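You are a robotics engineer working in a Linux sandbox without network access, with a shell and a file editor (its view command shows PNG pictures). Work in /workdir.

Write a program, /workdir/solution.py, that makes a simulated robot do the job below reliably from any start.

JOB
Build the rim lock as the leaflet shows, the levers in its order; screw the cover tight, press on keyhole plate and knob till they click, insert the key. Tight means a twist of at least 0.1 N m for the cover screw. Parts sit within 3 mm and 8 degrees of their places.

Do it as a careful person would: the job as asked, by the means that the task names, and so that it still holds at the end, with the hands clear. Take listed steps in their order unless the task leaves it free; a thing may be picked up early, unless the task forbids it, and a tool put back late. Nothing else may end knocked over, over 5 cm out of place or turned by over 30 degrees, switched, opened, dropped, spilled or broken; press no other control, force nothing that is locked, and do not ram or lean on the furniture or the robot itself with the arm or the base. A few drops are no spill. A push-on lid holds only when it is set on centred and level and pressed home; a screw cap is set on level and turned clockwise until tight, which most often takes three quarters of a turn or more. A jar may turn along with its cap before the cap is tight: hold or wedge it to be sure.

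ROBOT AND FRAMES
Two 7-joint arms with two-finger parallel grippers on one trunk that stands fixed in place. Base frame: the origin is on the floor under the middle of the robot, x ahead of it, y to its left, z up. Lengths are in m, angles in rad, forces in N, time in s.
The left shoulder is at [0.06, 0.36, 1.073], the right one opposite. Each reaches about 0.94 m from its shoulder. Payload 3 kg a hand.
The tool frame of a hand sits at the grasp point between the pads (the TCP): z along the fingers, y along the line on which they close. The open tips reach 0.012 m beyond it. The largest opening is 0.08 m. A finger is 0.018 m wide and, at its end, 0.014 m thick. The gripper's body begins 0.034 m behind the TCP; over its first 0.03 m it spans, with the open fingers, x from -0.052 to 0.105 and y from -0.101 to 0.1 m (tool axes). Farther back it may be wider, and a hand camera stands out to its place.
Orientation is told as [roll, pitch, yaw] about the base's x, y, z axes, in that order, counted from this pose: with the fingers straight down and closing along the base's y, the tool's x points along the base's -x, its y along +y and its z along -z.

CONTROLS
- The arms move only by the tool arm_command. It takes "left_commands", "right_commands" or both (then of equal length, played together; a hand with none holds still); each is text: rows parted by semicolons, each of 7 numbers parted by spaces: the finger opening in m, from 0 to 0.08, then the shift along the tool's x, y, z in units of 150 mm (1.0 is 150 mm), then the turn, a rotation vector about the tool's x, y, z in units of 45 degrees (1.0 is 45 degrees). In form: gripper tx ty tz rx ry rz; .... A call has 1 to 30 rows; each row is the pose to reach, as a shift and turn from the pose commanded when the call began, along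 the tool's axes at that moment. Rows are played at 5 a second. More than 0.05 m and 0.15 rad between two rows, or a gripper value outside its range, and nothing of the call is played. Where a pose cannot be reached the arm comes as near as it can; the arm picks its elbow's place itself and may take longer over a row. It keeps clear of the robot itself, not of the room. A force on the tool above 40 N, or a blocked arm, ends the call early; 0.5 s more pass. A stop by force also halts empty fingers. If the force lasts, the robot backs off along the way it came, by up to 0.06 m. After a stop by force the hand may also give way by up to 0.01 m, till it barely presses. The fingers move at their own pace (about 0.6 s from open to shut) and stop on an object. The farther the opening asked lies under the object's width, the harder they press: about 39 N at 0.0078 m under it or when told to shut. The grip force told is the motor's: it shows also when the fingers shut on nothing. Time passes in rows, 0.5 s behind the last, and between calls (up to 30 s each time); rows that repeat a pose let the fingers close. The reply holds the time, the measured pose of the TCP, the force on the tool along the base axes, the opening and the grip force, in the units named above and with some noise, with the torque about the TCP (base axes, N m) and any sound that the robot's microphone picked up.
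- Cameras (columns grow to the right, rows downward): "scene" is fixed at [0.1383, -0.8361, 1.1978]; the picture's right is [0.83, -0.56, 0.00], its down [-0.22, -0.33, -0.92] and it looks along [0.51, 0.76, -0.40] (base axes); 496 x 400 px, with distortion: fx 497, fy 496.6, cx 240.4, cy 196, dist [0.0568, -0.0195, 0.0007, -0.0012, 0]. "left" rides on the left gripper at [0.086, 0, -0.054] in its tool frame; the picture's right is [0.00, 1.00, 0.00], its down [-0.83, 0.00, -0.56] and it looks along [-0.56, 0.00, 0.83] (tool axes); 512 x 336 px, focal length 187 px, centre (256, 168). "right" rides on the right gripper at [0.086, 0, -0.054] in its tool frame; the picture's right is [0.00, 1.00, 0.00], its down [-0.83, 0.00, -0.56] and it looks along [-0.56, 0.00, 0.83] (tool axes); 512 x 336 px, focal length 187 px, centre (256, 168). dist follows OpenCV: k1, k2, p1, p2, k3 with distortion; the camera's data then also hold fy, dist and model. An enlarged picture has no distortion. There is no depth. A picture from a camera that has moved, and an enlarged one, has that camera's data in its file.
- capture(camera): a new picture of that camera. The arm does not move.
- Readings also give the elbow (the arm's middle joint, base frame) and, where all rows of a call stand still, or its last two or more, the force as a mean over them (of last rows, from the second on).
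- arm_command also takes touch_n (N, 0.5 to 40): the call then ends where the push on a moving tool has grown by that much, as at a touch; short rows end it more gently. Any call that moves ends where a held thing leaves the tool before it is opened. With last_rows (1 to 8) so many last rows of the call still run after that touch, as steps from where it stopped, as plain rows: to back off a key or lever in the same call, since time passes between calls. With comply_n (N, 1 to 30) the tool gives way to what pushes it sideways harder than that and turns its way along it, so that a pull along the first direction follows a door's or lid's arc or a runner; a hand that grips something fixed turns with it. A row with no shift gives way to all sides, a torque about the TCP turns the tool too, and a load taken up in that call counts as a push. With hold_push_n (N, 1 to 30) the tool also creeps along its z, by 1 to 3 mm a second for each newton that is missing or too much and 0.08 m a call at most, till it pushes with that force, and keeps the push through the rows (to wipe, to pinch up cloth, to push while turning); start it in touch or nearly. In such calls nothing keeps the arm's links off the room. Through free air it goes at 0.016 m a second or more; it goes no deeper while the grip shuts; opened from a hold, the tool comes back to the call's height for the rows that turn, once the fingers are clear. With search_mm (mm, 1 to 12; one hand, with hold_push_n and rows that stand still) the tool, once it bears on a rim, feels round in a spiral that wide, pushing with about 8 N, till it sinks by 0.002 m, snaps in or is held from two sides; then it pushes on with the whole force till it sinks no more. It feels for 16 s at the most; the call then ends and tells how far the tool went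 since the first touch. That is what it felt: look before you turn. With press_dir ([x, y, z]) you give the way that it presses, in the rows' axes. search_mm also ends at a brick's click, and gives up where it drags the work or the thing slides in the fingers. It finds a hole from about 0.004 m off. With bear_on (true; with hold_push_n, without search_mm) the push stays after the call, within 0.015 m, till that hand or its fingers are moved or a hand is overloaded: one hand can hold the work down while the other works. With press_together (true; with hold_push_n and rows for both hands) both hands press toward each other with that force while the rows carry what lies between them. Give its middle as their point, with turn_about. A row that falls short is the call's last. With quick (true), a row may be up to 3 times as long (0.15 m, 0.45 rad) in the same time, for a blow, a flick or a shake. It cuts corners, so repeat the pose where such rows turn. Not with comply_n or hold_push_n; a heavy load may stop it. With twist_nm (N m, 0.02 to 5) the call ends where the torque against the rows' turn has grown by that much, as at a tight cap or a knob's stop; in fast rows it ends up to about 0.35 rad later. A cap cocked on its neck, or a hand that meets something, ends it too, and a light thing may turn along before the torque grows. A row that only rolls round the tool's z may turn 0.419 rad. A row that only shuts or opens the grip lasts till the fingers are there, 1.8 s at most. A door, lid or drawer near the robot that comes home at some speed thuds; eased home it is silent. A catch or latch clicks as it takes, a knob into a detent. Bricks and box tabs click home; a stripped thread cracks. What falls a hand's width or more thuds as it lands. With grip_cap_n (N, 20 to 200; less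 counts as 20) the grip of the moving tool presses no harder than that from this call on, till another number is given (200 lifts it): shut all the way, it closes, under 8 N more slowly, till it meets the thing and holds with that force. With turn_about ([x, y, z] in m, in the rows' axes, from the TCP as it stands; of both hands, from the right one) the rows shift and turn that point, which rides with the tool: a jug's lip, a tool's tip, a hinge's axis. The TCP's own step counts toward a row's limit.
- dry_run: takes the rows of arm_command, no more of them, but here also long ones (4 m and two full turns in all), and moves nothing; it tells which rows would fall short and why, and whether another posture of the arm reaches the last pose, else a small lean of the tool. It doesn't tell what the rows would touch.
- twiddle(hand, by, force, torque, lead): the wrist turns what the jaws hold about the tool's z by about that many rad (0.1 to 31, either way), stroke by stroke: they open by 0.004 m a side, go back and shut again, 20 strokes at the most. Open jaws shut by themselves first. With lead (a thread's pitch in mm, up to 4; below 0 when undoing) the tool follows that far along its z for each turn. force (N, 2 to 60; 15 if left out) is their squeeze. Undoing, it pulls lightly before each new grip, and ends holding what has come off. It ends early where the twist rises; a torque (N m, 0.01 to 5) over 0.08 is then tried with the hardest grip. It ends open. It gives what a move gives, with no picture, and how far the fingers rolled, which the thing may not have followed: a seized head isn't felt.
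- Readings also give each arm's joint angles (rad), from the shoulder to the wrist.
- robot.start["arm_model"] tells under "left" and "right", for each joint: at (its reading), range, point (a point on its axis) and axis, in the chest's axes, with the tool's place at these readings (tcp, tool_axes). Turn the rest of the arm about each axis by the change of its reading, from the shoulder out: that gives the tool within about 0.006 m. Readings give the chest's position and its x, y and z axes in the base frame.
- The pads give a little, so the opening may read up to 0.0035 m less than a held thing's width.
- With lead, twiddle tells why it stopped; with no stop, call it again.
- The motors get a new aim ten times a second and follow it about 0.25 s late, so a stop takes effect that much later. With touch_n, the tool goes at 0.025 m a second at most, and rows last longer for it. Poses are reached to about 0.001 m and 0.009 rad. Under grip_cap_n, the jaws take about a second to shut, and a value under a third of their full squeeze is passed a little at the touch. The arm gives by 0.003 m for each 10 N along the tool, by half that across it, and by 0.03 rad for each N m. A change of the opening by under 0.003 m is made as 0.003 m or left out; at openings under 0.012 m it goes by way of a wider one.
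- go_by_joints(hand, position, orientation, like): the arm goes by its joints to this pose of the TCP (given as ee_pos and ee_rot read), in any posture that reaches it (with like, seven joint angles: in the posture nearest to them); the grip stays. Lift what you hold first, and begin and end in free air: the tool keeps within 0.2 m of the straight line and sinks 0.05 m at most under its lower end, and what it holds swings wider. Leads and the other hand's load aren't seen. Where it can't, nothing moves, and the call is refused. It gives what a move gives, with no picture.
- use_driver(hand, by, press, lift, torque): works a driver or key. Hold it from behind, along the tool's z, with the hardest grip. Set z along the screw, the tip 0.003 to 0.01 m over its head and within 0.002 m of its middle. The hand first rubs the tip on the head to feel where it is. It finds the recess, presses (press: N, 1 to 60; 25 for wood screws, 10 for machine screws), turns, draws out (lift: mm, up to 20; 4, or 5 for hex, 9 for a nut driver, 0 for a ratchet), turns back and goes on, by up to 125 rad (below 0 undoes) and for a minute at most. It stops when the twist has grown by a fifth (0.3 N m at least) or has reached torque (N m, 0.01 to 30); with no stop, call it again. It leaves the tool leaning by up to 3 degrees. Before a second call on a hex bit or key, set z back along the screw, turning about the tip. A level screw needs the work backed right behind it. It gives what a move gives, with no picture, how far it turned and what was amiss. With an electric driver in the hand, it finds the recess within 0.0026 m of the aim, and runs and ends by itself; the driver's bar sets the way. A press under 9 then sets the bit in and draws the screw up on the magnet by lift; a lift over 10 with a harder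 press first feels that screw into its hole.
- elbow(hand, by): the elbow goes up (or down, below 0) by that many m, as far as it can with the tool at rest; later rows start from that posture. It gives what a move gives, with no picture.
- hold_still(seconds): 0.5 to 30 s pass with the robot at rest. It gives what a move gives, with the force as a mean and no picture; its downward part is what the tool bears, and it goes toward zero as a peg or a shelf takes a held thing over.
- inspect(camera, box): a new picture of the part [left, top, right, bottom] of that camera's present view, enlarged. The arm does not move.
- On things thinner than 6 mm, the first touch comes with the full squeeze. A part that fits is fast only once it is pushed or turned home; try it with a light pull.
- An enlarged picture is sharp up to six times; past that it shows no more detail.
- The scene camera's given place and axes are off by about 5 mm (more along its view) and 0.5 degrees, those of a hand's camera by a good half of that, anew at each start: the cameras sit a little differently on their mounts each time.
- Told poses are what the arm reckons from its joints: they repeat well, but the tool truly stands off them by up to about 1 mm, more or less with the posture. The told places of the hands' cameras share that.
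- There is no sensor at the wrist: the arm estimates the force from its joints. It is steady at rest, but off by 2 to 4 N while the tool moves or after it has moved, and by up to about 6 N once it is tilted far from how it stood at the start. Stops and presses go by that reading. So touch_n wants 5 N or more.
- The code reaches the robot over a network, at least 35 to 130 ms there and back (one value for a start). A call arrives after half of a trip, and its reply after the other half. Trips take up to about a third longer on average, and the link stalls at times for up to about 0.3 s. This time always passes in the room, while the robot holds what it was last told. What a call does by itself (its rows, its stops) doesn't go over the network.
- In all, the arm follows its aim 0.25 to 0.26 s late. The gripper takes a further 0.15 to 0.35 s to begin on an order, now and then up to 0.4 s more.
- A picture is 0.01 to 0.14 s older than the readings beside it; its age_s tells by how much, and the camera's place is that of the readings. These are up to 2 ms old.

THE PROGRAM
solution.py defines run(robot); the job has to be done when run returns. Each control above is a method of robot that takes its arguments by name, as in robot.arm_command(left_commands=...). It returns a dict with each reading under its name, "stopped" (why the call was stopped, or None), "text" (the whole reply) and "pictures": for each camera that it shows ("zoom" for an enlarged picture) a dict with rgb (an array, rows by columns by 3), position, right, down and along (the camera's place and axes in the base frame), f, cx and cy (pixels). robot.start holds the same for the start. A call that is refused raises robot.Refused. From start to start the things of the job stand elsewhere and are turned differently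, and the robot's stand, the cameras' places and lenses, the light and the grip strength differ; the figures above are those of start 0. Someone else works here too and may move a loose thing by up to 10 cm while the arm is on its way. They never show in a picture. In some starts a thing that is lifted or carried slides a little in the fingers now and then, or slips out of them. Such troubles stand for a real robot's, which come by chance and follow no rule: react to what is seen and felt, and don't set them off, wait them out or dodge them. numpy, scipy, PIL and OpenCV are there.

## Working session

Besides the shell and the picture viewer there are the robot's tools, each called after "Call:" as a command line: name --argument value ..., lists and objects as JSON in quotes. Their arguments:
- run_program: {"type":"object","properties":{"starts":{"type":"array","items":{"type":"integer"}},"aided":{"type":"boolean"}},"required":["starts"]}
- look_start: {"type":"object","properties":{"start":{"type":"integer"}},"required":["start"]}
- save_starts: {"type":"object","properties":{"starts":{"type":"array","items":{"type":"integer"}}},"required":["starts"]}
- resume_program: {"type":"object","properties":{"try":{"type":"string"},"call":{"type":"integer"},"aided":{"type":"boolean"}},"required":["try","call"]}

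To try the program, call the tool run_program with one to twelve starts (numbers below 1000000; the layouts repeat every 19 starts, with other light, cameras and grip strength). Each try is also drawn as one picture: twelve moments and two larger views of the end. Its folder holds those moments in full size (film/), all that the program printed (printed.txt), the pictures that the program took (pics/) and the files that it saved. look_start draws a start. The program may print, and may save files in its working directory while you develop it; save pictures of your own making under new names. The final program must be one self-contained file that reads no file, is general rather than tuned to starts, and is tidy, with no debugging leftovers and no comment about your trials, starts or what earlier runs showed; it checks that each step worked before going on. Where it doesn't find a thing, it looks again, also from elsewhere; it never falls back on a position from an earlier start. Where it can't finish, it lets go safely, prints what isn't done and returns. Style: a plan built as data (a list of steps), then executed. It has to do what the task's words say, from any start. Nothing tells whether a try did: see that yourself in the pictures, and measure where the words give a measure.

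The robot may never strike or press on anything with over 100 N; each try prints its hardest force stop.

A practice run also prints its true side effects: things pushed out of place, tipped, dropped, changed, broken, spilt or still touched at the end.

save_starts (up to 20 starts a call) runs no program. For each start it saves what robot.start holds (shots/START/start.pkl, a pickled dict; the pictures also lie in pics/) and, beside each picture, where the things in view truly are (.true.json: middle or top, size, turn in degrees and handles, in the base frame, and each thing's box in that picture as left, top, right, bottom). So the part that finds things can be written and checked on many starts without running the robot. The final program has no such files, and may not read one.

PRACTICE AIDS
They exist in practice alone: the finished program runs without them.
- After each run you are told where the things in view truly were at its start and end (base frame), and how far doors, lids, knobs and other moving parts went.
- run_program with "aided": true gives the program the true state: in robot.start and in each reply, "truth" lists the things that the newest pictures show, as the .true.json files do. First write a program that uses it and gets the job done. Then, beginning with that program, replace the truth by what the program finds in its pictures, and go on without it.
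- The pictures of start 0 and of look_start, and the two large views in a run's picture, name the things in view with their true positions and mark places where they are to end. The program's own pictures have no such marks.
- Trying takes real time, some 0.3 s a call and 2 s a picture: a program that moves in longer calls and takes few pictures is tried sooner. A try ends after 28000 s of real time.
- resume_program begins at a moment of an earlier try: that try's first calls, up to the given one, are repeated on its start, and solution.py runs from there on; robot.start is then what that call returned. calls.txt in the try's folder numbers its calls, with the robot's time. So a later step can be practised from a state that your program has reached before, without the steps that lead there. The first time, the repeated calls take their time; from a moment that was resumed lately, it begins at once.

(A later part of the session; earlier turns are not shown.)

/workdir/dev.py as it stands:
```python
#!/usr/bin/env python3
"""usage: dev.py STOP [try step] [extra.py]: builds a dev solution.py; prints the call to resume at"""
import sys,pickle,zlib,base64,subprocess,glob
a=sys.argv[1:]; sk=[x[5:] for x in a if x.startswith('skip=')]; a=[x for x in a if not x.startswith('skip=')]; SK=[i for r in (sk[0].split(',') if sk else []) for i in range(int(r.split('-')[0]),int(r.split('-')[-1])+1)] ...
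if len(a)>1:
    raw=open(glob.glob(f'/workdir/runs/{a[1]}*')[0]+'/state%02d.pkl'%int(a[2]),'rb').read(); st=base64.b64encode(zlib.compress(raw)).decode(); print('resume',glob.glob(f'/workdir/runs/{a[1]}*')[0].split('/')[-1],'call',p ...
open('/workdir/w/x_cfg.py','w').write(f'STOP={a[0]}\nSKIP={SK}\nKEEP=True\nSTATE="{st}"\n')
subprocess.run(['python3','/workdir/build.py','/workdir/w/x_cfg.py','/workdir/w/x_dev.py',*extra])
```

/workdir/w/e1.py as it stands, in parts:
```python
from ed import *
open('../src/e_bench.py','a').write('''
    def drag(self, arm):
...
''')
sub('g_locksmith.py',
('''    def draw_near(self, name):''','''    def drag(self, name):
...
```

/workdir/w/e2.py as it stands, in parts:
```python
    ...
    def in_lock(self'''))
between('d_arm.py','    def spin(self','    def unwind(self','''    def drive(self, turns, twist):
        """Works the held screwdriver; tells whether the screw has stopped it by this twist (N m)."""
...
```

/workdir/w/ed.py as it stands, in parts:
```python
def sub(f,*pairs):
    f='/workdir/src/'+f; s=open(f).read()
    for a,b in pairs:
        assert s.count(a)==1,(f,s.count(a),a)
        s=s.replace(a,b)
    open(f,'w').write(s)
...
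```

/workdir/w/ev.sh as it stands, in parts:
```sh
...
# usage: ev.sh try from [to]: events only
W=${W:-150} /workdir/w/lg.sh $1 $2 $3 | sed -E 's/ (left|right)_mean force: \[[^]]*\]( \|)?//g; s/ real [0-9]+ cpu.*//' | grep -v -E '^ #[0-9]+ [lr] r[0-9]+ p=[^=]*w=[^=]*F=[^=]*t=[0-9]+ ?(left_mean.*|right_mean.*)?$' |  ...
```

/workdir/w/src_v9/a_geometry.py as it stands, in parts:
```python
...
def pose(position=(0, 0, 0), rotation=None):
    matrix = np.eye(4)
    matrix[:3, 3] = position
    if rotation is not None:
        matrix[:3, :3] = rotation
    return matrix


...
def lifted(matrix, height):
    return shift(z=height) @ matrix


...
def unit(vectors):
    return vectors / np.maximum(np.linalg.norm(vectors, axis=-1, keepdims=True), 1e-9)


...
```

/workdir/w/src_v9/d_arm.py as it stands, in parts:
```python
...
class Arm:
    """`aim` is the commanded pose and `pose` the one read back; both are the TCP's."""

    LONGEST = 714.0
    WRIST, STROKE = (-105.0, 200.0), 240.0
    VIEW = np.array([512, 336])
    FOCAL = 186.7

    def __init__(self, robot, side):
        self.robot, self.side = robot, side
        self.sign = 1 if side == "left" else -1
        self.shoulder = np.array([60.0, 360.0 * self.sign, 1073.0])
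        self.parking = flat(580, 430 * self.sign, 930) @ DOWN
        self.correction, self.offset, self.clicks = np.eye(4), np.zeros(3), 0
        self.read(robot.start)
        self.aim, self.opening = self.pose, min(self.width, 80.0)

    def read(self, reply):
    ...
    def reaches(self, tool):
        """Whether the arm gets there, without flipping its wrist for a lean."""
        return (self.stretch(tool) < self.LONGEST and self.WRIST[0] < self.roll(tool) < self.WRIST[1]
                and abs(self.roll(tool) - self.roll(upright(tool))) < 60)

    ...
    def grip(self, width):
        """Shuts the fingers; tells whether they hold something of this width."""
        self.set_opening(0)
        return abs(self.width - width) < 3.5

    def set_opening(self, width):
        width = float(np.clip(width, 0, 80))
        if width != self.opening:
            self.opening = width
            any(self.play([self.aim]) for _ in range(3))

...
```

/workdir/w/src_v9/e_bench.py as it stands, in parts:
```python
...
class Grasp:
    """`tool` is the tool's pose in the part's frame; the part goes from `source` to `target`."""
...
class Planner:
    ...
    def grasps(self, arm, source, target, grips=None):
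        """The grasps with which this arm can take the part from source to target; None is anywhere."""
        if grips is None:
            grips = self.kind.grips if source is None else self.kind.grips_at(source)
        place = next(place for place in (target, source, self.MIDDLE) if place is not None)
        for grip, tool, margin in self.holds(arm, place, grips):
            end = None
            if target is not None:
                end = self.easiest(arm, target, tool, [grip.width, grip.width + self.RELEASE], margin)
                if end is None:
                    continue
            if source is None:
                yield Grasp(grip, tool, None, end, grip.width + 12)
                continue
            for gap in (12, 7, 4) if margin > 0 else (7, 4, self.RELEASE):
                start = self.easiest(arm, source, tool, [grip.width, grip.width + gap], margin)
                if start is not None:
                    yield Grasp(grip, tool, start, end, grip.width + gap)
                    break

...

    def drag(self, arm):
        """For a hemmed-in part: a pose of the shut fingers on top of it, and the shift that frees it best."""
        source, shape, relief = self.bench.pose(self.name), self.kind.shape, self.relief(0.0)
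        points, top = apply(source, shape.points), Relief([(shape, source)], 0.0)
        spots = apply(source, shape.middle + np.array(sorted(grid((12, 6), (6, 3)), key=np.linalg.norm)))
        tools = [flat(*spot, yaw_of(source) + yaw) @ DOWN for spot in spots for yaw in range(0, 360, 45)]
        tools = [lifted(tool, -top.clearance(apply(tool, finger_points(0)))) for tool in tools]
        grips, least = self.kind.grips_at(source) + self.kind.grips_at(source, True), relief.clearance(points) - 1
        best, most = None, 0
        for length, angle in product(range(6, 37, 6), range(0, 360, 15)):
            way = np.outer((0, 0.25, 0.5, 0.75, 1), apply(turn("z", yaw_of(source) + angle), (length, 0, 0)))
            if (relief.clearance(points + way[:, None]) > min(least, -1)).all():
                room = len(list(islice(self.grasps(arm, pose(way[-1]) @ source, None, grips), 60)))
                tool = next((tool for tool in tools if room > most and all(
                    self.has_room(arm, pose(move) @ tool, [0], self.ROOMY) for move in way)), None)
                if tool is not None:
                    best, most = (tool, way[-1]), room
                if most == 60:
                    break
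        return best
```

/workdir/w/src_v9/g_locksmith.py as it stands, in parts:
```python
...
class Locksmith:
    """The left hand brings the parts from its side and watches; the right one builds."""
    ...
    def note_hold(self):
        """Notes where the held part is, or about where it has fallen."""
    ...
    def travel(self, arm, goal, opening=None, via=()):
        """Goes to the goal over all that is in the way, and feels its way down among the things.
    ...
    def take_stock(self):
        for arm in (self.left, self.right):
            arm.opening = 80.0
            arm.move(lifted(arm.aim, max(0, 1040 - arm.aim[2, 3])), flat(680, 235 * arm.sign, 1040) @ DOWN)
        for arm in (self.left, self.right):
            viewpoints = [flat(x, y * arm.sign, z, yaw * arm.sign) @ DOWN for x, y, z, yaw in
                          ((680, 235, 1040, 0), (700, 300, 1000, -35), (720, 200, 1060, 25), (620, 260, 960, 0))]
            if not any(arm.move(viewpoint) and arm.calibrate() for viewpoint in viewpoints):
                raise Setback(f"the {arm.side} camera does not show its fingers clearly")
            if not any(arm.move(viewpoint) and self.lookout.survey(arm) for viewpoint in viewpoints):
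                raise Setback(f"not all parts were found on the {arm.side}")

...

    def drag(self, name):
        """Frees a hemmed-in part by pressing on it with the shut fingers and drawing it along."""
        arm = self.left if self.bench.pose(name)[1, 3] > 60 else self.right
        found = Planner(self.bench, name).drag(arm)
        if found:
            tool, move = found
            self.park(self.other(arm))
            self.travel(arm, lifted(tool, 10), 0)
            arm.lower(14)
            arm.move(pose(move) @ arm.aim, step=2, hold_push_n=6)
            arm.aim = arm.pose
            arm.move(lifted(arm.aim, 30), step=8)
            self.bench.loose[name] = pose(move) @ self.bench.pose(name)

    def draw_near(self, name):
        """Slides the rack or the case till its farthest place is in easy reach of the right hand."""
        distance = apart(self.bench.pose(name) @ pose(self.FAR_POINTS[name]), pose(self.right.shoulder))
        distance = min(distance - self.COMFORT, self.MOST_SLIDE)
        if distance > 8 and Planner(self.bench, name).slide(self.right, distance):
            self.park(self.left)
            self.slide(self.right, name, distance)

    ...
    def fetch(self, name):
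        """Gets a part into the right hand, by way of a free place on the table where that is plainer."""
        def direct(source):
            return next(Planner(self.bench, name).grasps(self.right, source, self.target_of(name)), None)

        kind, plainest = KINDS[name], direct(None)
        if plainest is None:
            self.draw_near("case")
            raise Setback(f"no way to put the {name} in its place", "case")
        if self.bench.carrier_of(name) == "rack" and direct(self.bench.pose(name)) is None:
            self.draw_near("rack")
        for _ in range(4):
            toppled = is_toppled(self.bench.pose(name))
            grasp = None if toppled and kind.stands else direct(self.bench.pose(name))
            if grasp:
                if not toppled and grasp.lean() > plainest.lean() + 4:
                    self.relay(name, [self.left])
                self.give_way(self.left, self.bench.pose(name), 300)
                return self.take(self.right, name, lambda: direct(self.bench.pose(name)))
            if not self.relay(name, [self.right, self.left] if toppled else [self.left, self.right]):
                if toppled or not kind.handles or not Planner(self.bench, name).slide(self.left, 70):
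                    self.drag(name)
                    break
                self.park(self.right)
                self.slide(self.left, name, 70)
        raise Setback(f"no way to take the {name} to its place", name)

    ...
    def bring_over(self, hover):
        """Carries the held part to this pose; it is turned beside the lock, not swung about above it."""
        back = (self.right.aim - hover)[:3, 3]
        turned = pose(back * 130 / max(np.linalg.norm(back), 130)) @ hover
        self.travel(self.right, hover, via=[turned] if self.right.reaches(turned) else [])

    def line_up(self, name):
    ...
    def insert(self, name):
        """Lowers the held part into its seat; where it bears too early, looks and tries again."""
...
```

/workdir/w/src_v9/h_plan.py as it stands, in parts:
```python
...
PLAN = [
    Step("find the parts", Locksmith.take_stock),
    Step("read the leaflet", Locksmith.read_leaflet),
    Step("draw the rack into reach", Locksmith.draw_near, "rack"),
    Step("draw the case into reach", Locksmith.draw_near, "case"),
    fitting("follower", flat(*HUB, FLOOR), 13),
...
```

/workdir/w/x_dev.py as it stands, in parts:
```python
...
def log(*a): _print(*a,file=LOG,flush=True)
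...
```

```bash
cd /workdir; cat src/f_lookout.py
```

```text
from e_bench import *

# ----------------------------------------------------------------------------
# Looking for things and measuring them
# ----------------------------------------------------------------------------

PAINTS = {"red": (1.0, 0.0, 0.0), "yellow": (1.0, 0.85, 0.0), "green": (0.0, 1.0, 0.2), "blue": (0.0, 0.25, 1.0)}
LEVERS = [f"{colour} lever" for colour in LEVER_COLOURS]
PAINTED = grid((6, 1), (7, 1)) + (16, 0, 3)


def colour_at(picture, points):
    pixels = picture.project(points)
    pixels = np.rint(pixels[picture.inside(pixels)]).astype(int)
    return np.median(picture.rgb[pixels[:, 1], pixels[:, 0]], axis=0) if len(pixels) else np.zeros(3)


def tint_of(colour):
    return (colour + 1) / (colour + 1).sum()


def name_paints(samples):
    """Which lever each of five colour samples shows, and whether that is clear."""
    samples = np.asarray(samples, float) + 1
    best = None
    for order in permutations(LEVER_COLOURS):
        tints = np.log(samples / samples[order.index("white")])
        tints -= tints.mean(1, keepdims=True)
        matches = [unit(tint) @ unit(PAINTS[colour] - np.mean(PAINTS[colour]))
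                   for tint, colour in zip(tints, order) if colour != "white"]
        if best is None or sum(matches) > sum(best[0]):
            best = matches, order
    return [f"{colour} lever" for colour in best[1]], min(best[0]) > 0.7


class Lookout:
    """Keeps the bench's poses true to what the hands' cameras see."""

    SIDES = {
        "left": ((570, 970, 0, 470),
                 {"tray": pose(), "bolt": pose(), "latch": pose(), "follower": pose(), "rose": shift(z=8)}),
        "right": ((570, 970, -580, 30),
                  {"case": shift(z=3), "rack": pose(), "cover": pose(), "screwdriver": DRIVER.rests()[1]}),
    }
    FOUND, SEEN, SPOTTED, CLEAR, SURE = 0.42, 0.4, 0.5, 0.6, 0.75

    def __init__(self, bench, arms):
        self.bench, self.arms, self.tints = bench, arms, {}

    def screen(self, pictures, arm, *without):
        """Tells the pictures what stands in their way."""
        hands = [body for other in self.arms for body in fingers_at(other.pose, other.width)]
        hands += [(PALM, other.pose) for other in self.arms if other is not arm]
        for picture in pictures:
            picture.blockers = hands + self.bench.bodies("mat", "leaflet", *without)
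        return pictures

    def overview(self, arm, area, zoom=3):
        region = at_height(rectangle(area[0] - 20, area[1] + 20, area[2] - 30, area[3] + 30), TABLE)
        return arm.panorama(region, zoom)

    def survey(self, arm):
        """Notes what is still unknown on this arm's side; tells whether nothing is missing now."""
        area, rests = self.SIDES[arm.side]
        picture = self.overview(arm, area)
        for name, rest in rests.items():
            if name not in self.bench.loose:
                fit = search(picture, KINDS[name], area, [TABLE], [rest])[0]
                if fit.score > self.FOUND:
                    self.bench.loose[name] = fit.pose
        wanted = list(rests)
        if "case" in self.bench.loose:
            self.bench.loose.setdefault("mat", lifted(self.bench.pose("case"), -3))
        if "rack" in rests and "rack" in self.bench.loose:
            for name, place in RACK_PLACES.items():
                self.bench.loose.setdefault(name, self.bench.pose("rack") @ place)
        if "tray" in rests:
            wanted += LEVERS
            if LEVERS[0] not in self.bench.loose:
                self.find_levers(picture, area)
        return all(name in self.bench.loose for name in wanted)

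    def find_levers(self, picture, area):
        places = []
        for fit in search(picture, LEVER, area, [TABLE + 16], count=14):
            middle = apply(fit.pose, LEVER.shape.middle)
            if fit.score > self.FOUND and all(
                    np.linalg.norm(middle - apply(other, LEVER.shape.middle)) > 25 for other in places):
                places.append(fit.pose)
        if len(places) >= len(LEVERS):
            samples = [colour_at(picture, apply(place, PAINTED)) for place in places[:len(LEVERS)]]
            names, clear = name_paints(samples)
            if clear:
                self.bench.loose.update(zip(names, places))
                self.tints.update(zip(names, map(tint_of, samples)))

    def read_leaflet(self, arm):
        """The levers in the leaflet's order, from the icons of its five lever panels; None if unclear."""
        shape, sheet = KINDS["leaflet"].shape, flat(945, -80, TABLE + 8.4)
        picture = arm.panorama(apply(sheet, shape.corners * (1, 1.7, 1.1)), 3)
        guesses = best_guesses([picture], shape, [sheet @ turn("z", yaw) for yaw in np.arange(-16, 17, 1.5)],
                               grid((80, 4), (200, 4)), 3, 6)
        fit = best_fit([picture], shape, guesses, [10, 10, 1, 0.3, 0.3, 5], reaches=(6, 4, 3, 2, 1.5, 1.5))
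        paints = [apply(fit.pose @ LEANING, grid((1, 0.25), (1, 0.25)) + icon) for icon in LEVER_ICONS]
        if fit.share < 0.7 or not picture.unblocked(np.vstack(paints), 3).all():
            return None
        self.bench.loose["leaflet"] = fit.pose
        names, clear = name_paints([colour_at(picture, paint) for paint in paints])
        return names if clear else None

    def is_itself(self, pictures, name, place):
        """Tells a lever from the others by its paint, which has to show."""
        if name not in LEVERS:
            return True
        paint = apply(place, PAINTED)
        picture = max(pictures, key=lambda picture: picture.unblocked(paint).sum())
        paint = paint[picture.unblocked(paint)]
        tints = np.array([tint_of(colour_at(picture, paint)), *(self.tints[lever] for lever in LEVERS)])
        tints -= self.tints["white lever"]
        hues = tints / (np.linalg.norm(tints, axis=1, keepdims=True) + 0.22)
        return len(paint) > 10 and name == LEVERS[np.linalg.norm(hues[1:] - hues[0], axis=1).argmin()]

    def at_rest(self, name, fit, way=(0, 0, 1)):
        """The fit set down along the way into its place in the rack, or on what is under it, if that is near."""
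        if name in RACK_PLACES:
            miss = (self.bench.pose("rack") @ RACK_PLACES[name] - fit.pose)[:3, 3]
            if np.linalg.norm(miss) < 8 and tilt_of(fit.pose) < 8:
                return Fit(pose(miss[2] * np.divide(way, way[2])) @ fit.pose, fit.share, fit.count)
        place = self.bench.ground_of(name).settled(self.bench.kind(name).shape, fit.pose, way)
        return fit if place is None else Fit(place, fit.share, fit.count)

    def spot(self, pictures, name, area, likely=()):
        """The poses in which two views of an area show a thing, the clearest first.

        It may be in one of the `likely` poses, or anywhere else, also on other things or on its side.
        """
        kind, ground = self.bench.kind(name), self.bench.ground_of(name)
        shape, heights = kind.shape, TABLE + np.array((2, 14, 28) if kind.grips else (2,))
        twins = [self.bench.pose(other) for other in (*self.bench.loose, *self.bench.built)
                 if other != name and KINDS[other] is kind and (other in self.bench.loose or name not in LEVERS)]
        starts = []
        for picture in pictures:
            picture.blockers = picture.blockers[:2]
            for rough in search(picture, kind, area, heights, kind.rests(), count=12):
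                sight = picture.camera[:3, 3] - apply(rough.pose, shape.middle)
                rises = TABLE + np.arange(-3, 40, 1.5) - shape.bottom(rough.pose)
                starts.append((rough.pose, np.outer(rises / sight[2], sight), False))
        starts += [(place, grid((3, 1), (3, 1), (3, 1)), True) for place in likely]
        self.hide_behind_others(pictures, name)
        fits = [(self.fit_among(pictures, shape, [start], shifts), is_likely) for start, shifts, is_likely in starts]
        for fit, _ in sorted(fits, key=lambda row: -row[0].score)[:4]:
            if fit.share < self.SURE:
                askew = [swung(fit.pose, shape.middle, (0, x, y)) for x, y, _ in grid((24, 6), (24, 6))]
                fits.append((self.fit_among(pictures, shape, askew, grid((6, 2), (6, 2), (10, 2))), False))
        ranked, least = [], self.SPOTTED - 0.14 * bool(self.bench.load_of(name))
        for fit, is_likely in fits:
            place = fit.pose if is_likely else ground.settled(shape, fit.pose)
            if (place is not None and fit.share > least and self.is_itself(pictures, name, fit.pose)
                    and all(apart(place, twin) > 6 for twin in twins)):
                ranked.append((fit.score + 0.05 * is_likely, place))
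        places = []
        for _, place in sorted(ranked, key=lambda row: -row[0]):
            if all(np.abs(apply(place, shape.corners) - apply(other, shape.corners)).max() > 5 for other in places):
                places.append(place)
        return places

    def fit_among(self, pictures, shape, places, shifts):
        return best_fit(pictures, shape, best_guesses(pictures, shape, places, shifts, 1.5, 1), [5, 5, 5, 4, 4, 5],
                        reaches=(3, 2, 1.5, 1, 0.7, 0.6), frame=pose(shape.middle))

    def hide_behind_others(self, pictures, name):
        for picture in pictures:
            picture.blockers = picture.blockers[:2] + self.bench.bodies("mat", "leaflet", name,
                                                                        *self.bench.load_of(name))

    def confirm(self, pictures, name, guess):
        """Fits a thing to close pictures from several sides; what rides on it has moved along."""
        self.hide_behind_others(pictures, name)
        change = guess @ inverse(self.bench.pose(name))
        for picture in pictures:
            picture.blockers += [(KINDS[part].shape, change @ self.bench.pose(part))
                                 for part in self.bench.load_of(name) if part != "cover"]
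        return self.at_rest(name, self.follow(pictures, self.bench.kind(name), guess, [3, 3, 3, 5, 5, 5], 4, 6, 4))

    def follow(self, pictures, kind, guess, doubt, reach, swing, rise=0.0, tilts=0, prior=None):
        """Fits a thing near its guessed pose.

        It may be off by `reach` mm aside, `rise` mm in height, `swing` degrees of yaw and `tilts` steps of tilt.
        """
        if not kind.shows_yaw and tilt_of(guess) < 30:
            swing, doubt = 0, [*doubt[:5], 0.01]
        slack = float(np.clip(reach / 8, 0.5, 1.5))
        step = np.degrees(2 * slack / kind.shape.radius)
        places = [swung(guess, kind.shape.middle, angles)
                  for angles in grid((swing, step), (tilts, 1), (tilts, 1)) * (1, *2 * [min(2 * step, 12)])]
        shifts = grid((reach, slack), (reach, slack), (rise, slack))
        guesses = best_guesses(pictures, kind.shape, places, shifts, slack, 2 + tilts)
        frame = pose(kind.shape.middle) @ level_frame(guess)
        return best_fit(pictures, kind.shape, [guess, *guesses], doubt, favour=0.03 + kind.vague, frame=frame,
                        prior=prior)

    def check(self, arm, name):
        """Measures a loose thing anew from close by."""
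        guess, kind = self.bench.pose(name), self.bench.kind(name)
        picture = arm.look(apply(guess, kind.shape.corners), 8)
        pictures = self.screen([picture], arm, name)
        fit = self.follow(pictures, kind, guess, [3, 3, 0.6, 0.4, 0.4, 4], 6, 6)
        if fit.share < self.SURE:
            askew = self.follow(pictures, kind, guess, [3, 3, 3, 6, 6, 4], 12, 12, 9, 2)
            if askew.share > max(fit.share + 0.12 + kind.vague, self.SPOTTED):
                sight = picture.camera[:3, 3] - apply(askew.pose, kind.shape.middle)
                fit = self.at_rest(name, askew, sight)
        if fit.share < self.SEEN or not self.is_itself(pictures, name, fit.pose):
            raise Setback(f"the {name} is not where it was", name)
        if self.bench.carrier_of(name) == "rack" and name in RACK_PLACES:
            rack = self.bench.pose("rack")
            if apart(fit.pose, rack @ RACK_PLACES[name]) < 8:
                self.bench.put("rack", pose((fit.pose - rack @ RACK_PLACES[name])[:3, 3]) @ rack)
        self.bench.put(name, fit.pose)

    def view_lock(self, arms, points):
        """Each arm's picture of these points; the first arm tells where the lock is, the others follow it."""
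        kind, views = self.bench.kind("case"), []
        for arm in arms:
            guess = self.bench.pose("case")
            pair = [arm.look(apply(guess, kind.shape.corners)), arm.look(points, 6)]
            self.screen(pair, arm, "case", *(["cover"] if kind is CLOSED_CASE else []))
            fit = self.follow(pair, kind, guess, [3, 3, 1.5, 0.5, 0.5, 3], 9 if views else 5, 3)
            if fit.share > self.SEEN:
                if not views:
                    self.bench.put("case", fit.pose)
                pair[1].camera = self.bench.pose("case") @ inverse(fit.pose) @ pair[1].camera
                views.append((arm, pair[1]))
            elif not views:
                raise Setback("the lock is not where it was", "case")
        return views

    def screened(self, views, name):
        return [self.screen([picture], arm, name)[0] for arm, picture in views]

    def in_hand(self, views, name, tool, grasp):
        """Fits a held part, which may have slid or swung between the pads, or been gripped askew."""
        kind, pictures, best = KINDS[name], self.screened(views, name), None
        spin = 0.01 if not kind.shows_yaw else 4 if grasp.grip.round else 0.7
        step = np.degrees(1.6 / kind.shape.radius)
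        for slide, swing, cock in ((6, 3 * step, 0), (12, 30, 0), (6, 15, 24)):
            places = [tool @ turn("yxz", angles) @ inverse(grasp.tool) for angles in grid((swing, step), (cock, 8))]
            slides = grid((slide, 0.75), (cock / 8, 1), (slide, 0.75)) @ tool[:3, :3].T
            guesses = [tool @ inverse(grasp.tool), *best_guesses(pictures, kind.shape, places, slides, 0.75, 2)]
            fit = best_fit(pictures, kind.shape, guesses, [1.5, 0.4 + cock / 24, 1.5, 0.5 + cock / 8, 2, spin],
                           favour=0.06 + kind.vague, frame=grasp.tool)
            if best is None or fit.share > best.share + 0.1 + kind.vague:
                best = fit
            if best.share > self.CLEAR:
                break
        return best

    def driver_in_hand(self, views, tool, grasp, swing):
        """Fits the held screwdriver, which may have swung by so many degrees; its far end shifts much with that."""
        pictures, guess = self.screened(views, "screwdriver"), tool @ inverse(grasp.tool)
        places = [tool @ turn("y", angle) @ inverse(grasp.tool) for angle, _, _ in grid((swing, 2))]
        guesses = best_guesses(pictures, DRIVER.shape, places, grid((10, 1), (10, 1), (10, 1)), 1.0, 3)
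        return best_fit(pictures, DRIVER.shape, [guess, *guesses], [2, 1, 2, 1.5, 4, 1.5], favour=0.03,
                        frame=grasp.tool, prior=guess)

    def in_lock(self, views, name, guess, play, rise=0.0):
        """Fits a part in the lock; it may stand about `play` mm off the guess, and lean a little."""
        doubt = [1.5, 1.5, play, 2 * play, 2 * play, 3 * play]
        return self.follow(self.screened(views, name), KINDS[name], guess, doubt, 2 + play, 3 * play, rise, int(play),
                           None if rise else guess)
```

```bash
cd /workdir; f=runs/039_start63/log.txt; n=$(grep -n DROPTEST $f | head -1 | cut -d: -f1); sed -n "$((n-2)),\$p" $f | grep -v fit_among | grep -E "TRUE|PRINT|DROP|fit[0-9]|hold_push|touch_n': 7|rows=1  p" | sed -E "s/ (left|right)_mean force: \[[^]]*\]( \|)?//g; s/ +/ /g" | cut -c1-150 | head -120
```

```text
 TRUE red lever [721. -42. 787.] -101.0 0
DROPTEST red lever 47
 TRUE red lever [728. -45. 759.] -110.0 21
 #106 arm_com r rows=1 p=[722.1 -33.4 798. ] w=38.7 F=[-0.5 -1. -1.6] t=183
 #107 arm_com r rows=1 p=[722.1 -33.4 798. ] w=0.0 F=[-0.4 -1.1 -1.6] t=185
PRINT fit lever 1: the red lever slipped out of the right hand
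 #109 arm_com r rows=1 p=[ 695.5 -111.3 955.5] w=80.1 F=[ 1.9 0.2 -1.6] t=190
 fit46 confirm lever p=[735.55 -20.01 766.37] yaw -111.1 tilt 16.0 share 0.60 n 409 d0=[-0.91 -0.64 0.13] [-6.9 -0.39 -0.57]
 #132 arm_com l rows=1 p=[733. -50.2 850.4] w=76.8 F=[-0.5 0.5 -0.5] t=225
 fit47 check lever p=[739.56 -21.16 765.27] yaw -109.0 tilt 16.0 share 0.48 n 178 d0=[-0.37 4.13 0.48] [-0.52 -0.23 2.06]
 fit48 check lever p=[739.02 -20.96 765.56] yaw -110.1 tilt 22.0 share 0.83 n 298 d0=[-0.42 3.52 0.68] [-7.33 2.2 1.46]
 #136 arm_com l rows=10 {'touch_n': 7.0} p=[728.1 -49.2 773.8] w=76.8 F=[3.2 0.5 3. ] t=233 
 TRUE red lever [745. -36. 750.] -131.0 0
 #137 arm_com l rows=1 p=[727.6 -49.1 772.8] w=0.0 F=[-1.3 1.5 -1.1] t=235
 #138 arm_com l rows=1 p=[728.1 -48.6 773.7] w=77.1 F=[ 1.7 0.9 -0.2] t=236
PRINT fit lever 1: the fingers did not shut on the red lever
 fit78 confirm lever p=[760.06 -14.7 748.97] yaw -130.8 tilt 0.5 share 0.59 n 435 d0=[-0.34 -0.62 0.16] [-0.27 -0.47 -0.31]
PRINT fit lever 1: no way to take the red lever to its place
 fit108 confirm lever p=[759.88 -14.68 748.75] yaw -130.8 tilt 0.4 share 0.57 n 400 d0=[ 0.39 -1.19 -0.07] [ 0.41 -0.2 0.39]
PRINT fit lever 1: no way to take the red lever to its place
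 #183 arm_com r rows=1 p=[ 615.7 9.5 1015.7] w=80.1 F=[ 0.2 -1.5 -1.7] t=310
 fit134 confirm lever p=[760.26 -14.55 748.77] yaw -130.9 tilt 0.7 share 0.82 n 604 d0=[-0.85 -0.94 -0.4 ] [ 1.39 -0.66 0.11]
PRINT fit lever 1: no way to take the red lever to its place
 fit164 confirm lever p=[759.99 -14.75 748.87] yaw -131.0 tilt 0.5 share 0.58 n 429 d0=[-0.24 -1.26 0.05] [ 0.04 -0.62 -0.08]
PRINT fit lever 1: no way to take the red lever to its place
 fit190 confirm lever p=[760.31 -14.83 749.38] yaw -130.9 tilt 3.2 share 0.55 n 398 d0=[-0.94 -1.03 0.56] [-2.85 0.35 -0.23]
PRINT fit lever 1: no way to take the red lever to its place
 fit220 confirm lever p=[759.98 -14.64 748.87] yaw -130.7 tilt 0.4 share 0.55 n 389 d0=[-1.38 -1.36 0.1 ] [ 0.53 -0.01 0.24]
PRINT fit lever 1: no way to take the red lever to its place
PRINT FAILED 10
 #264 arm_com l rows=1 p=[759.2 275.5 850.9] w=77.4 F=[-1.4 0.4 -0.1] t=445
 #265 arm_com l rows=1 p=[759.2 275.5 851. ] w=38.4 F=[-1.4 0.4 -0.1] t=446
 fit221 check lever p=[760.57 297.32 756.1 ] yaw -91.0 tilt 0.0 share 0.74 n 269 d0=[-2.13 0.1 0.08] [-0. -0. 0.48]
 fit222 check lever p=[760.59 297.55 756.45] yaw -91.0 tilt 0.2 share 0.73 n 270 d0=[-2.36 0.11 0.44] [0.03 0.17 0.44]
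 #269 arm_com l rows=10 {'touch_n': 7.0} p=[759.4 277.1 767.3] w=38.4 F=[-0.5 -0.4 -1.2] t=454 
 #270 arm_com l rows=1 p=[759.4 277.1 767.4] w=24.9 F=[-0.6 -0.6 -0.9] t=456
 TRUE yellow lever [678. 39. 771.] -120.0 0
 TRUE yellow lever [679. 39. 750.] -120.0 0
 TRUE yellow lever [679. 39. 743.] -120.0 0
 #273 arm_com l rows=6 {'touch_n': 7.0} p=[683. 45.7 752.3] w=24.9 F=[-0.8 0.5 3.4] t=462 
 #274 arm_com l rows=1 p=[683. 45.7 752.4] w=24.9 F=[-0.9 0.7 0.8] t=463 
 #275 arm_com l rows=1 p=[683. 45.7 752.4] w=32.7 F=[-0.7 0.9 -0.3] t=464
 #280 arm_com r rows=1 p=[684.8 47. 850. ] w=38.4 F=[ 1. 0.5 -1.9] t=479
 fit223 check lever p=[691.1 63.36 739.82] yaw -119.9 tilt 0.1 share 0.79 n 277 d0=[ 1.22 -2.07 -0.18] [ 0.03 -0.11 0.05]
 #284 arm_com r rows=10 {'touch_n': 7.0} p=[682.5 46.1 752.4] w=38.1 F=[ 0.8 -0.4 2.4] t=486 
 #285 arm_com r rows=1 p=[682.7 45.9 752.4] w=24.9 F=[ 0.4 -0.9 3.1] t=488
 TRUE yellow lever [729. -54. 788.] -101.0 0
DROPTEST yellow lever 33
 TRUE red lever [742. -35. 750.] -128.0 7
 TRUE yellow lever [723. -54. 752.] -103.0 7
 #287 arm_com r rows=1 p=[729.4 -46.1 798.4] w=38.7 F=[ 0.9 -1.1 -0.4] t=492
 #288 arm_com r rows=1 p=[729.4 -46. 798.4] w=0.0 F=[ 0.9 -1.1 -0.4] t=493
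PRINT fit lever 2: the yellow lever slipped out of the right hand
 #290 arm_com r rows=1 p=[ 701.7 -123.5 955.5] w=79.8 F=[ 1.2 0.5 -0.9] t=498
 fit253 confirm lever p=[727.62 -26.98 750.22] yaw -103.8 tilt 3.8 share 0.62 n 320 d0=[-0.76 -0.71 -1.46] [ 2.23 -0.45 0.13]
 #311 arm_com r rows=1 p=[725.2 -53.5 850.5] w=0.0 F=[ 1.4 -1. -0.4] t=538
 #313 arm_com r rows=9 {'touch_n': 7.0} p=[725.9 -53.2 766.5] w=0.0 F=[ 0.7 -0.5 3.6] t=545 
 #314 arm_com r rows=5 {'hold_push_n': 6} p=[724.2 -49.9 766.2] w=0.0 F=[ 2.8 -3.7 5.6] t=546 
PRINT fit lever 2: no way to take the yellow lever to its place
 #317 arm_com r rows=1 p=[628.4 -13.9 972.2] w=80.1 F=[ 2. 0. -0.5] t=552
 fit283 confirm lever p=[727.9 -26.51 750.12] yaw -103.8 tilt 3.5 share 0.73 n 369 d0=[-0.91 0.26 -1.58] [2.44 0.07 0.38]
 #338 arm_com r rows=1 p=[724.8 -53.7 850. ] w=0.0 F=[-0.1 -0.8 -1.2] t=597
 #340 arm_com r rows=9 {'touch_n': 7.0} p=[724.4 -53.6 766.4] w=0.0 F=[ 0.3 -1.7 4.3] t=603 
 #341 arm_com r rows=5 {'hold_push_n': 6} p=[722.6 -49.7 766.2] w=0.0 F=[ 3.2 -4.4 4.4] t=605 
PRINT fit lever 2: no way to take the yellow lever to its place
 #345 arm_com r rows=1 p=[ 680.8 -154.6 992.9] w=80.1 F=[ 1.3 0.6 -0.5] t=613
 fit313 confirm lever p=[727.63 -26.53 750.5 ] yaw -103.9 tilt 3.5 share 0.61 n 308 d0=[-0.62 -1.13 -1.29] [ 1.74 -0.94 0.37]
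 #366 arm_com r rows=1 p=[725.2 -54.5 849.5] w=0.0 F=[ 1.1 -0.8 -1.8] t=656
 #368 arm_com r rows=9 {'touch_n': 7.0} p=[724.2 -52.7 766.4] w=0.0 F=[ 0.6 -2.2 3.3] t=662 
 #369 arm_com r rows=5 {'hold_push_n': 6} p=[722.2 -48.7 766.1] w=0.0 F=[ 3.7 -3.6 3.6] t=664 
PRINT fit lever 2: no way to take the yellow lever to its place
 #372 arm_com r rows=1 p=[ 592.1 -0.7 1012.3] w=79.8 F=[ 1.2 -0.3 0.3] t=670
 fit342 confirm lever p=[727.96 -26.36 750.44] yaw -103.8 tilt 6.0 share 0.65 n 320 d0=[-1.24 -0.17 -1.73] [-0.8 -0.65 -0.08]
 #393 arm_com r rows=1 p=[724.2 -52.5 849.4] w=0.0 F=[ 1.6 -0.5 -1.4] t=714
 #395 arm_com r rows=9 {'touch_n': 7.0} p=[725.3 -54. 766.4] w=0.0 F=[-0.1 -1.1 4.3] t=720 
 #396 arm_com r rows=4 {'hold_push_n': 6} p=[723.2 -49.5 766.3] w=0.0 F=[ 1.9 -3.4 4.1] t=721 
PRINT fit lever 2: no way to take the yellow lever to its place
 #400 arm_com r rows=1 p=[ 665.9 -191.4 1032.6] w=80.1 F=[ 0.7 -1.1 -1.3] t=730
 fit372 confirm lever p=[728.06 -26.6 750.56] yaw -104.2 tilt 1.9 share 0.55 n 286 d0=[-0.68 -1.2 -1.18] [ 0.76 -1.27 0.35]
 #419 arm_com r rows=1 p=[728.7 -53.9 849.8] w=0.0 F=[ 2. -0.3 -0.9] t=774
 #421 arm_com r rows=9 {'touch_n': 7.0} p=[728.9 -54. 766.6] w=0.0 F=[ 0.5 -2.4 3.2] t=780 
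 #422 arm_com r rows=4 {'hold_push_n': 6} p=[726.4 -51.2 766.4] w=0.0 F=[ 4.3 -5. 5.8] t=782 
PRINT fit lever 2: no way to take the yellow lever to its place
 #425 arm_com r rows=1 p=[ 552. 10.4 1051.9] w=79.8 F=[ 1.9 0.8 -1.3] t=788
 fit401 confirm lever p=[728.08 -26.35 750.48] yaw -104.8 tilt 3.5 share 0.62 n 312 d0=[-1.49 -0.51 -1.29] [ 2.6 -0.75 -0.74]
 #446 arm_com r rows=1 p=[725. -53. 849.4] w=0.0 F=[ 1.2 -0.3 -0.8] t=833
 #448 arm_com r rows=9 {'touch_n': 7.0} p=[725.5 -53.3 766.7] w=0.0 F=[ 1.1 -0.8 0.5] t=840 stopped in row 9 (right hand): the force on the tool chang
 #449 arm_com r rows=5 {'hold_push_n': 6} p=[724.7 -49.7 766.4] w=0.0 F=[ 1.9 -4.5 5.5] t=841 
PRINT fit lever 2: no way to take the yellow lever to its place
 #453 arm_com r rows=1 p=[ 652.9 -229.7 1071.7] w=80.1 F=[ 1.3 0.9 -1.9] t=850
 fit431 confirm lever p=[728.12 -25.98 750.28] yaw -104.6 tilt 6.7 share 0.74 n 351 d0=[-1.84 -1.59 -1.79] [ 0.8 -0.72 -0.06]
 #472 arm_com r rows=1 p=[725.3 -53.1 850.2] w=0.0 F=[ 1.8 -1.4 -1.7] t=898
 #474 arm_com r rows=9 {'touch_n': 7.0} p=[725.1 -52.7 766.6] w=0.0 F=[-0.3 -0.2 2.9] t=904 
 #475 arm_com r rows=5 {'hold_push_n': 6} p=[724. -49.5 766.1] w=0.0 F=[ 1.6 -3.5 6.1] t=906 
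PRINT fit lever 2: no way to take the yellow lever to its place
PRINT FAILED 11
```

```bash
cd /workdir; f=runs/039_start60/log.txt; n=$(grep -n DROPTEST $f | head -1 | cut -d: -f1); sed -n "$((n-2)),\$p" $f | grep -v -E "fit_among|view_lock|in_hand|line_up" | grep -E "TRUE|PRINT|DROP|fit[0-9]|hold_push|touch_n': 7|stopped" | sed -E "s/ (left|right)_mean force: \[[^]]*\]( \|)?//g; s/ +/ /g" | cut -c1-150 | head -130
```

```text
 TRUE red lever [718. -56. 788.] -99.0 0
DROPTEST red lever 55
 TRUE red lever [718. -56. 768.] -99.0 0
PRINT fit lever 1: the red lever slipped out of the right hand
 fit77 confirm lever p=[721.59 -29.83 767.68] yaw -98.4 tilt 0.7 share 0.55 n 418 d0=[ 0.29 -0.42 -0.21] [-0.99 -0.15 -0.09]
 fit78 check lever p=[721.9 -28.62 767.71] yaw -98.5 tilt 0.6 share 0.80 n 274 d0=[-1.25 0.12 0.12] [-0.05 -0.06 -0.13]
 #186 arm_com r rows=10 {'touch_n': 7.0} p=[719.7 -48.7 778.5] w=37.5 F=[0.8 0.2 1.5] t=303 
 TRUE red lever [ 744. -104. 784.] -99.0 0
 TRUE red lever [ 744. -104. 779.] -99.0 0
 TRUE red lever [ 743. -103. 776.] -99.0 0
 TRUE red lever [ 743. -103. 750.] -99.0 0
 #199 arm_com r rows=17 {'touch_n': 7.0} p=[744. -95.8 760.4] w=24.9 F=[ 1.1 -0.5 3.9] t=323 
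 fit84 sits lever p=[747.01 -75.53 749.28] yaw -98.9 tilt 0.5 share 0.84 n 375 d0=[-0.33 0.2 0.1 ] [ 0.2 0.16 -0.59]
 fit85 check lever p=[761.03 264.79 756.14] yaw -94.3 tilt 0.0 share 0.74 n 266 d0=[-1.33 1.32 0.11] [-0. 0.02 0.24]
 fit86 check lever p=[761.04 264.98 756.42] yaw -94.3 tilt 0.2 share 0.74 n 274 d0=[-1.51 1.32 0.39] [-0.05 0.16 0.23]
 #213 arm_com l rows=10 {'touch_n': 7.0} p=[758.6 245.4 767.9] w=37.8 F=[-0.5 1.1 1.8] t=346 
 TRUE yellow lever [678. 19. 771.] -105.0 0
 TRUE yellow lever [677. 19. 749.] -105.0 0
 TRUE yellow lever [678. 19. 742.] -105.0 0
 #217 arm_com l rows=6 {'touch_n': 7.0} p=[680.5 27.4 752.3] w=24.9 F=[-1.2 0. 3.3] t=354 
 fit87 check lever p=[684.85 45.92 740.34] yaw -105.3 tilt 0.1 share 0.79 n 277 d0=[ 0.71 -2.03 0.34] [-0. 0.15 -0.27]
 #227 arm_com r rows=10 {'touch_n': 7.0} p=[680.5 26.5 752.2] w=37.8 F=[1.1 1. 1.3] t=376 
 TRUE yellow lever [ 744. -104. 784.] -99.0 0
 TRUE yellow lever [ 743. -104. 779.] -99.0 0
 TRUE yellow lever [ 743. -102. 776.] -99.0 0
 TRUE yellow lever [ 743. -104. 753.] -99.0 0
 #242 arm_com r rows=15 {'touch_n': 7.0} p=[744.5 -95.8 764.4] w=24.9 F=[ 0.1 -0.7 4.4] t=398 
 fit93 sits lever p=[747.01 -76.16 752.33] yaw -98.6 tilt 0.4 share 0.79 n 427 d0=[0.07 0.33 0.06] [ 0.11 0.08 -0.35]
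 fit94 check lever p=[635.59 169.68 756.43] yaw -94.3 tilt 0.1 share 0.79 n 279 d0=[-1.23 -0.74 0.42] [-0.03 0.1 0.19]
 #256 arm_com r rows=11 {'touch_n': 7.0} p=[635.3 149.8 766.4] w=37.8 F=[1.3 0.9 1.1] t=419 
 TRUE green lever [731. -74. 787.] -99.0 0
DROPTEST green lever 32
 TRUE green lever [726. -73. 752.] -109.0 22
PRINT fit lever 3: the green lever slipped out of the right hand
PRINT fit lever 3: the green lever was not found
 fit153 confirm lever p=[734.86 -48.41 751.91] yaw -109.5 tilt 5.9 share 0.42 n 242 d0=[-0.05 0.41 -2.01] [ 3.27 0. -0.2 ]
 fit154 check lever p=[732.94 -47.81 753.15] yaw -106.7 tilt 5.9 share 0.46 n 111 d0=[ 0.08 -2.01 0.06] [0.09 0.3 2.75]
 fit155 check lever p=[735.17 -48.01 750.39] yaw -109.2 tilt 25.6 share 0.96 n 187 d0=[-0.57 -0.13 -2.88] [19.98 1.58 -0.17]
 fit156 check lever p=[736.9 -49.44 752.07] yaw -108.8 tilt 25.6 share 0.65 n 251 d0=[ 0.82 3.33 -1.73] [-0.03 0.22 0.4 ]
 fit157 check lever p=[736.45 -49.27 751.6 ] yaw -108.8 tilt 21.6 share 0.86 n 333 d0=[ 0.81 2.7 -1.95] [-3.98 0.11 0.41]
 #309 arm_com l rows=10 {'touch_n': 7.0} p=[730.6 -75.6 769. ] w=77.1 F=[-1.1 2.1 1. ] t=500 
 TRUE rim lock case [760. -95. 758.] -103.0 0
 TRUE dead bolt [ 743. -110. 756.] -103.0 0
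 TRUE red lever [746. -97. 750.] -103.0 0
 TRUE yellow lever [746. -97. 753.] -103.0 0
 TRUE green lever [743. -49. 752.] -120.0 22
 TRUE rim lock case [760. -90. 758.] -105.0 0
 TRUE dead bolt [ 741. -104. 756.] -105.0 0
 TRUE red lever [746. -91. 750.] -105.0 0
 TRUE yellow lever [746. -91. 753.] -105.0 0
 TRUE green lever [740. -48. 752.] -124.0 21
 TRUE rim lock case [751. -88. 758.] -102.0 0
 TRUE dead bolt [ 734. -103. 756.] -102.0 0
 TRUE red lever [736. -90. 750.] -103.0 0
 TRUE yellow lever [736. -90. 753.] -103.0 0
 TRUE green lever [728. -47. 750.] -124.0 6
PRINT fit lever 3: the fingers did not shut on the green lever
 fit187 confirm lever p=[743.11 -23.97 750.2 ] yaw -123.6 tilt 4.8 share 0.60 n 286 d0=[-0.52 -0.06 2.49] [3.6 0.77 0.19]
 #340 arm_com r rows=9 {'touch_n': 7.0} p=[731.1 -53.6 767.1] w=0.0 F=[1.4 1.1 1.4] t=583 stopped in row 9 (right hand): the force on the tool changed
 #341 arm_com r rows=10 {'hold_push_n': 6} p=[746.4 -46.6 766.6] w=0.0 F=[-5. -1.5 6.7] t=585 
PRINT fit lever 3: no way to take the green lever to its place
 fit217 confirm lever p=[743.82 -23.62 749.92] yaw -123.7 tilt 3.7 share 0.65 n 320 d0=[-1.14 0.24 1.78] [2.57 0.36 0.07]
 #368 arm_com r rows=9 {'touch_n': 7.0} p=[731.6 -54.3 767.2] w=0.0 F=[1.1 0.4 1.7] t=660 stopped in row 7 (right hand): the force on the tool changed
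 #369 arm_com r rows=11 {'hold_push_n': 6} p=[747.1 -47.1 766.8] w=0.0 F=[-3.2 -0.9 7. ] t=663 
PRINT fit lever 3: no way to take the green lever to its place
 fit247 confirm lever p=[743.8 -23.64 749.93] yaw -123.7 tilt 4.5 share 0.62 n 299 d0=[-1.07 -0.12 1.99] [2.63 0.54 0.33]
 #397 arm_com r rows=9 {'touch_n': 7.0} p=[736.6 -49.6 767.2] w=0.0 F=[0.7 0.3 1.1] t=742 stopped in row 8 (right hand): the force on the tool changed
 #398 arm_com r rows=11 {'hold_push_n': 6} p=[752. -45.6 766.9] w=0.0 F=[-4.6 -0.9 5.1] t=745 
PRINT fit lever 3: no way to take the green lever to its place
 fit277 confirm lever p=[743.3 -24.26 750.93] yaw -124.1 tilt 3.9 share 0.66 n 323 d0=[-0.47 0.19 2.97] [2.88 0.31 0.06]
 #424 arm_com r rows=17 {'touch_n': 12} p=[731.1 -55.9 785.3] w=0.0 F=[ 1.3 -0.2 1.8] t=823 stopped in row 16 (right hand): the force on the tool chan
PRINT fit lever 3: the right arm was stopped on its way
 #427 arm_com r rows=9 {'touch_n': 7.0} p=[729.7 -54.5 767.1] w=0.0 F=[1.9 1.2 1.7] t=859 stopped in row 8 (right hand): the force on the tool changed
 #428 arm_com r rows=13 {'hold_push_n': 6} p=[751.6 -44.7 765.7] w=0.0 F=[0.9 0. 1.1] t=862 
PRINT fit lever 3: no way to take the green lever to its place
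PRINT FAILED 12
 fit278 check lever p=[703.07 269.05 756.18] yaw -94.3 tilt 0.0 share 0.78 n 280 d0=[-1.26 1.15 0.16] [-0.01 -0.02 0.07]
 #437 arm_com l rows=11 {'touch_n': 7.0} p=[699.3 248.5 767.3] w=37.8 F=[-0.9 2.1 4. ] t=882 
 TRUE blue lever [677. 20. 768.] -105.0 0
 TRUE blue lever [679. 20. 750.] -105.0 0
 TRUE blue lever [679. 20. 742.] -105.0 0
 #441 arm_com l rows=6 {'touch_n': 7.0} p=[681.5 27.1 752.1] w=24.9 F=[-1.2 1. 4.6] t=890 
 fit279 check lever p=[686.13 46.65 740.29] yaw -104.7 tilt 0.1 share 0.81 n 286 d0=[-0.33 -0.98 0.29] [0.01 0.12 0.26]
 #452 arm_com r rows=10 {'touch_n': 7.0} p=[682. 27. 752.3] w=37.8 F=[0.2 0.9 2.2] t=912 
 TRUE blue lever [721. -59. 787.] -99.0 0
DROPTEST blue lever 51
 TRUE blue lever [717. -60. 753.] -101.0 13
PRINT fit lever 4: the blue lever slipped out of the right hand
 fit309 confirm lever p=[721.94 -34. 750.56] yaw -101.9 tilt 8.5 share 0.41 n 216 d0=[ 0.2 -0.09 1.24] [-0.94 -0.76 -0.09]
 fit310 check lever p=[721.86 -33.28 749.55] yaw -101.6 tilt 8.5 share 0.48 n 138 d0=[-0.67 -0.2 0.23] [0.05 0.05 0.29]
 fit311 check lever p=[722.05 -33.22 749.9 ] yaw -101.5 tilt 12.4 share 0.74 n 201 d0=[-0.73 0.01 0.55] [4.99 0.81 0.3 ]
 #483 arm_com r rows=14 {'touch_n': 7.0} p=[718.1 -50.8 783.4] w=32.7 F=[1.7 0.3 2.1] t=954 stopped in row 3 (right hand): the force on the tool chang
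PRINT fit lever 4: the fingers met something on their way to the blue lever
PRINT fit lever 4: the blue lever was not found
 fit370 confirm lever p=[722.3 -34.12 750.95] yaw -102.0 tilt 6.5 share 0.47 n 239 d0=[ 0.26 -0.3 0.39] [ 1.49 -1.74 -0.15]
 fit371 check lever p=[722.08 -33.53 749.88] yaw -101.6 tilt 6.5 share 0.40 n 108 d0=[-0.54 -0.34 -0.06] [ 0.06 -0.02 0.37]
 fit372 check lever p=[722.4 -33.22 749.93] yaw -101.5 tilt 11.8 share 0.73 n 214 d0=[-0.9 -0.09 0.01] [7.52 0.61 0.42]
 #528 arm_com r rows=14 {'touch_n': 7.0} p=[718. -50.6 783.1] w=33.0 F=[-0.2 0.1 2.4] t=1016 stopped in row 4 (right hand): the force on the tool chan
PRINT fit lever 4: the fingers met something on their way to the blue lever
PRINT fit lever 4: the blue lever was not found
 fit431 confirm lever p=[721.93 -34.12 750.87] yaw -100.9 tilt 4.6 share 0.42 n 207 d0=[0.1 0.06 0.25] [ 0.36 -1.7 -0.15]
 fit432 check lever p=[724.22 -31. 750.42] yaw -102.2 tilt 4.7 share 0.49 n 85 d0=[-3.49 1.66 0.25] [-0.08 -0.09 -1.31]
 fit433 check lever p=[724.24 -29.79 752.34] yaw -101.5 tilt 11.1 share 0.86 n 174 d0=[-4.54 1.54 2.25] [ 8.42 0.75 -0.7 ]
 #572 arm_com l rows=4 p=[716.9 -52.1 782.7] w=33.0 F=[-0.3 -0.1 2.8] t=1085 stops so far: 1, the hardest at 40 N | stopped in row 4 (left hand): the 
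PRINT fit lever 4: the fingers met something on their way to the blue lever
PRINT fit lever 4: the blue lever was not found
PRINT fit lever 4: the blue lever was not found
PRINT FAILED 13
```

```bash
cd /workdir; cat w/ed.py; grep -n "def unit" -A4 src/a_geometry.py; grep -n "def is_toppled" -A4 src/a_geometry.py; cat > w/e4.py <<'EOF'
import sys,re; sys.path.insert(0,'/workdir/w')
from ed import sub
s=open('/workdir/src/e_bench.py').read(); s=s[:s.index('\n    def drag(self, arm)')]; open('/workdir/src/e_bench.py','w').write(s)
s=open('/workdir/src/g_locksmith.py').read(); a=s.index('    def drag(self, name)'); b=s.index('    def draw_near(')
s=s[:a]+s[b:]; s=s.replace("                    self.drag(name)\n",""); open('/workdir/src/g_locksmith.py','w').write(s)
sub('g_locksmith.py',('''        """Carries the held part to this pose; it is turned beside the lock, not swung about above it."""
        back = (self.right.aim - hover)[:3, 3]
        turned = pose(back * 130 / max(np.linalg.norm(back), 130)) @ hover
        self.travel(self.right, hover, via=[turned] if self.right.reaches(turned) else [])
''','''        """Carries the held part to this pose; it is turned beside the lock, and comes in lengthwise if it can."""
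        back, lengthwise = (self.right.aim - hover)[:3, 3], self.bench.pose("case")[:3, 0]
        beside = [pose(np.clip(back @ way, -120, 120) * way) @ hover for way in (lengthwise, unit(back))]
        self.travel(self.right, hover, via=[place for place in beside if self.right.reaches(place)][:1])
'''))
sub('e_bench.py',("yield Grasp(grip, tool, start, end, grip.width + gap)","yield Grasp(grip, tool, start, end, min(grip.width + gap, arm.WIDEST))"),
 ("yield Grasp(grip, tool, None, end, grip.width + 12)","yield Grasp(grip, tool, None, end, min(grip.width + 12, arm.WIDEST))"))
sub('d_arm.py',("    LONGEST = 714.0\n","    LONGEST, WIDEST = 714.0, 80.0\n"),("min(self.width, 80.0)","min(self.width, self.WIDEST)"),("np.clip(width, 0, 80)","np.clip(width, 0, self.WIDEST)"))
sub('g_locksmith.py',("arm.opening = 80.0","arm.opening = arm.WIDEST"))
EOF
python3 w/e4.py; grep -n "\.opening *=" src/*.py; grep -n "drag" src/*.py; tail -5 src/e_bench.py
```

```text
def sub(f,*pairs):
    f='/workdir/src/'+f; s=open(f).read()
    for a,b in pairs:
        assert s.count(a)==1,(f,s.count(a),a)
        s=s.replace(a,b)
    open(f,'w').write(s)
def between(f,a,b,new):
    f='/workdir/src/'+f; s=open(f).read(); i=s.index(a); j=s.index(b,i) if b else len(s); open(f,'w').write(s[:i]+new+s[j:])
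91:def unit(vectors):
92-    return vectors / np.maximum(np.linalg.norm(vectors, axis=-1, keepdims=True), 1e-9)
93-
94-
95-# ----------------------------------------------------------------------------
71:def is_toppled(matrix):
72-    return tilt_of(matrix) > 50
73-
74-
75-def apart(first, second):
src/d_arm.py:24:        self.aim, self.opening = self.pose, min(self.width, self.WIDEST)
src/d_arm.py:199:            self.opening = width
src/g_locksmith.py:156:            arm.opening = arm.WIDEST
src/g_locksmith.py:243:        arm.opening = grasp.opening
            move = length * (turn("z", angle) @ toward)[:3, 3]
            if all(relief.clearance(points + share * move) > 0 for share in (1, 0.75, 0.5, 0.25)):
                grasp.target = pose(move) @ source
                return grasp
        return None
```

```bash
cd /workdir; cat > w/x_drop.py <<'EOF'
import random
_bo=Locksmith.bring_over; DROPPED=set()
for _s in PLAN[10:15]: _s.tries=4
CAP[0]=9*60
def bring_over(s,hover):
    name=s.held
    if name.endswith('lever') and name not in DROPPED:
        DROPPED.add(name); rnd=random.Random(int(1e4*s.robot.start['right_ee_pos'][0])+len(DROPPED))
        d=rnd.uniform(10,85)
        goal=lifted(pose(-d*s.bench.pose("case")[:3,0])@hover,5)
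        _bo(s,goal); log('DROPTEST',name,round(d))
        s.right.set_opening(s.right.width+14); s.right.set_opening(0); s.right.width=0; s.note_hold()
    _bo(s,hover)
Locksmith.bring_over=bring_over
EOF
python3 dev.py 13 skip=4-7,9 w/x_drop.py
```

```text
2472 lines
```

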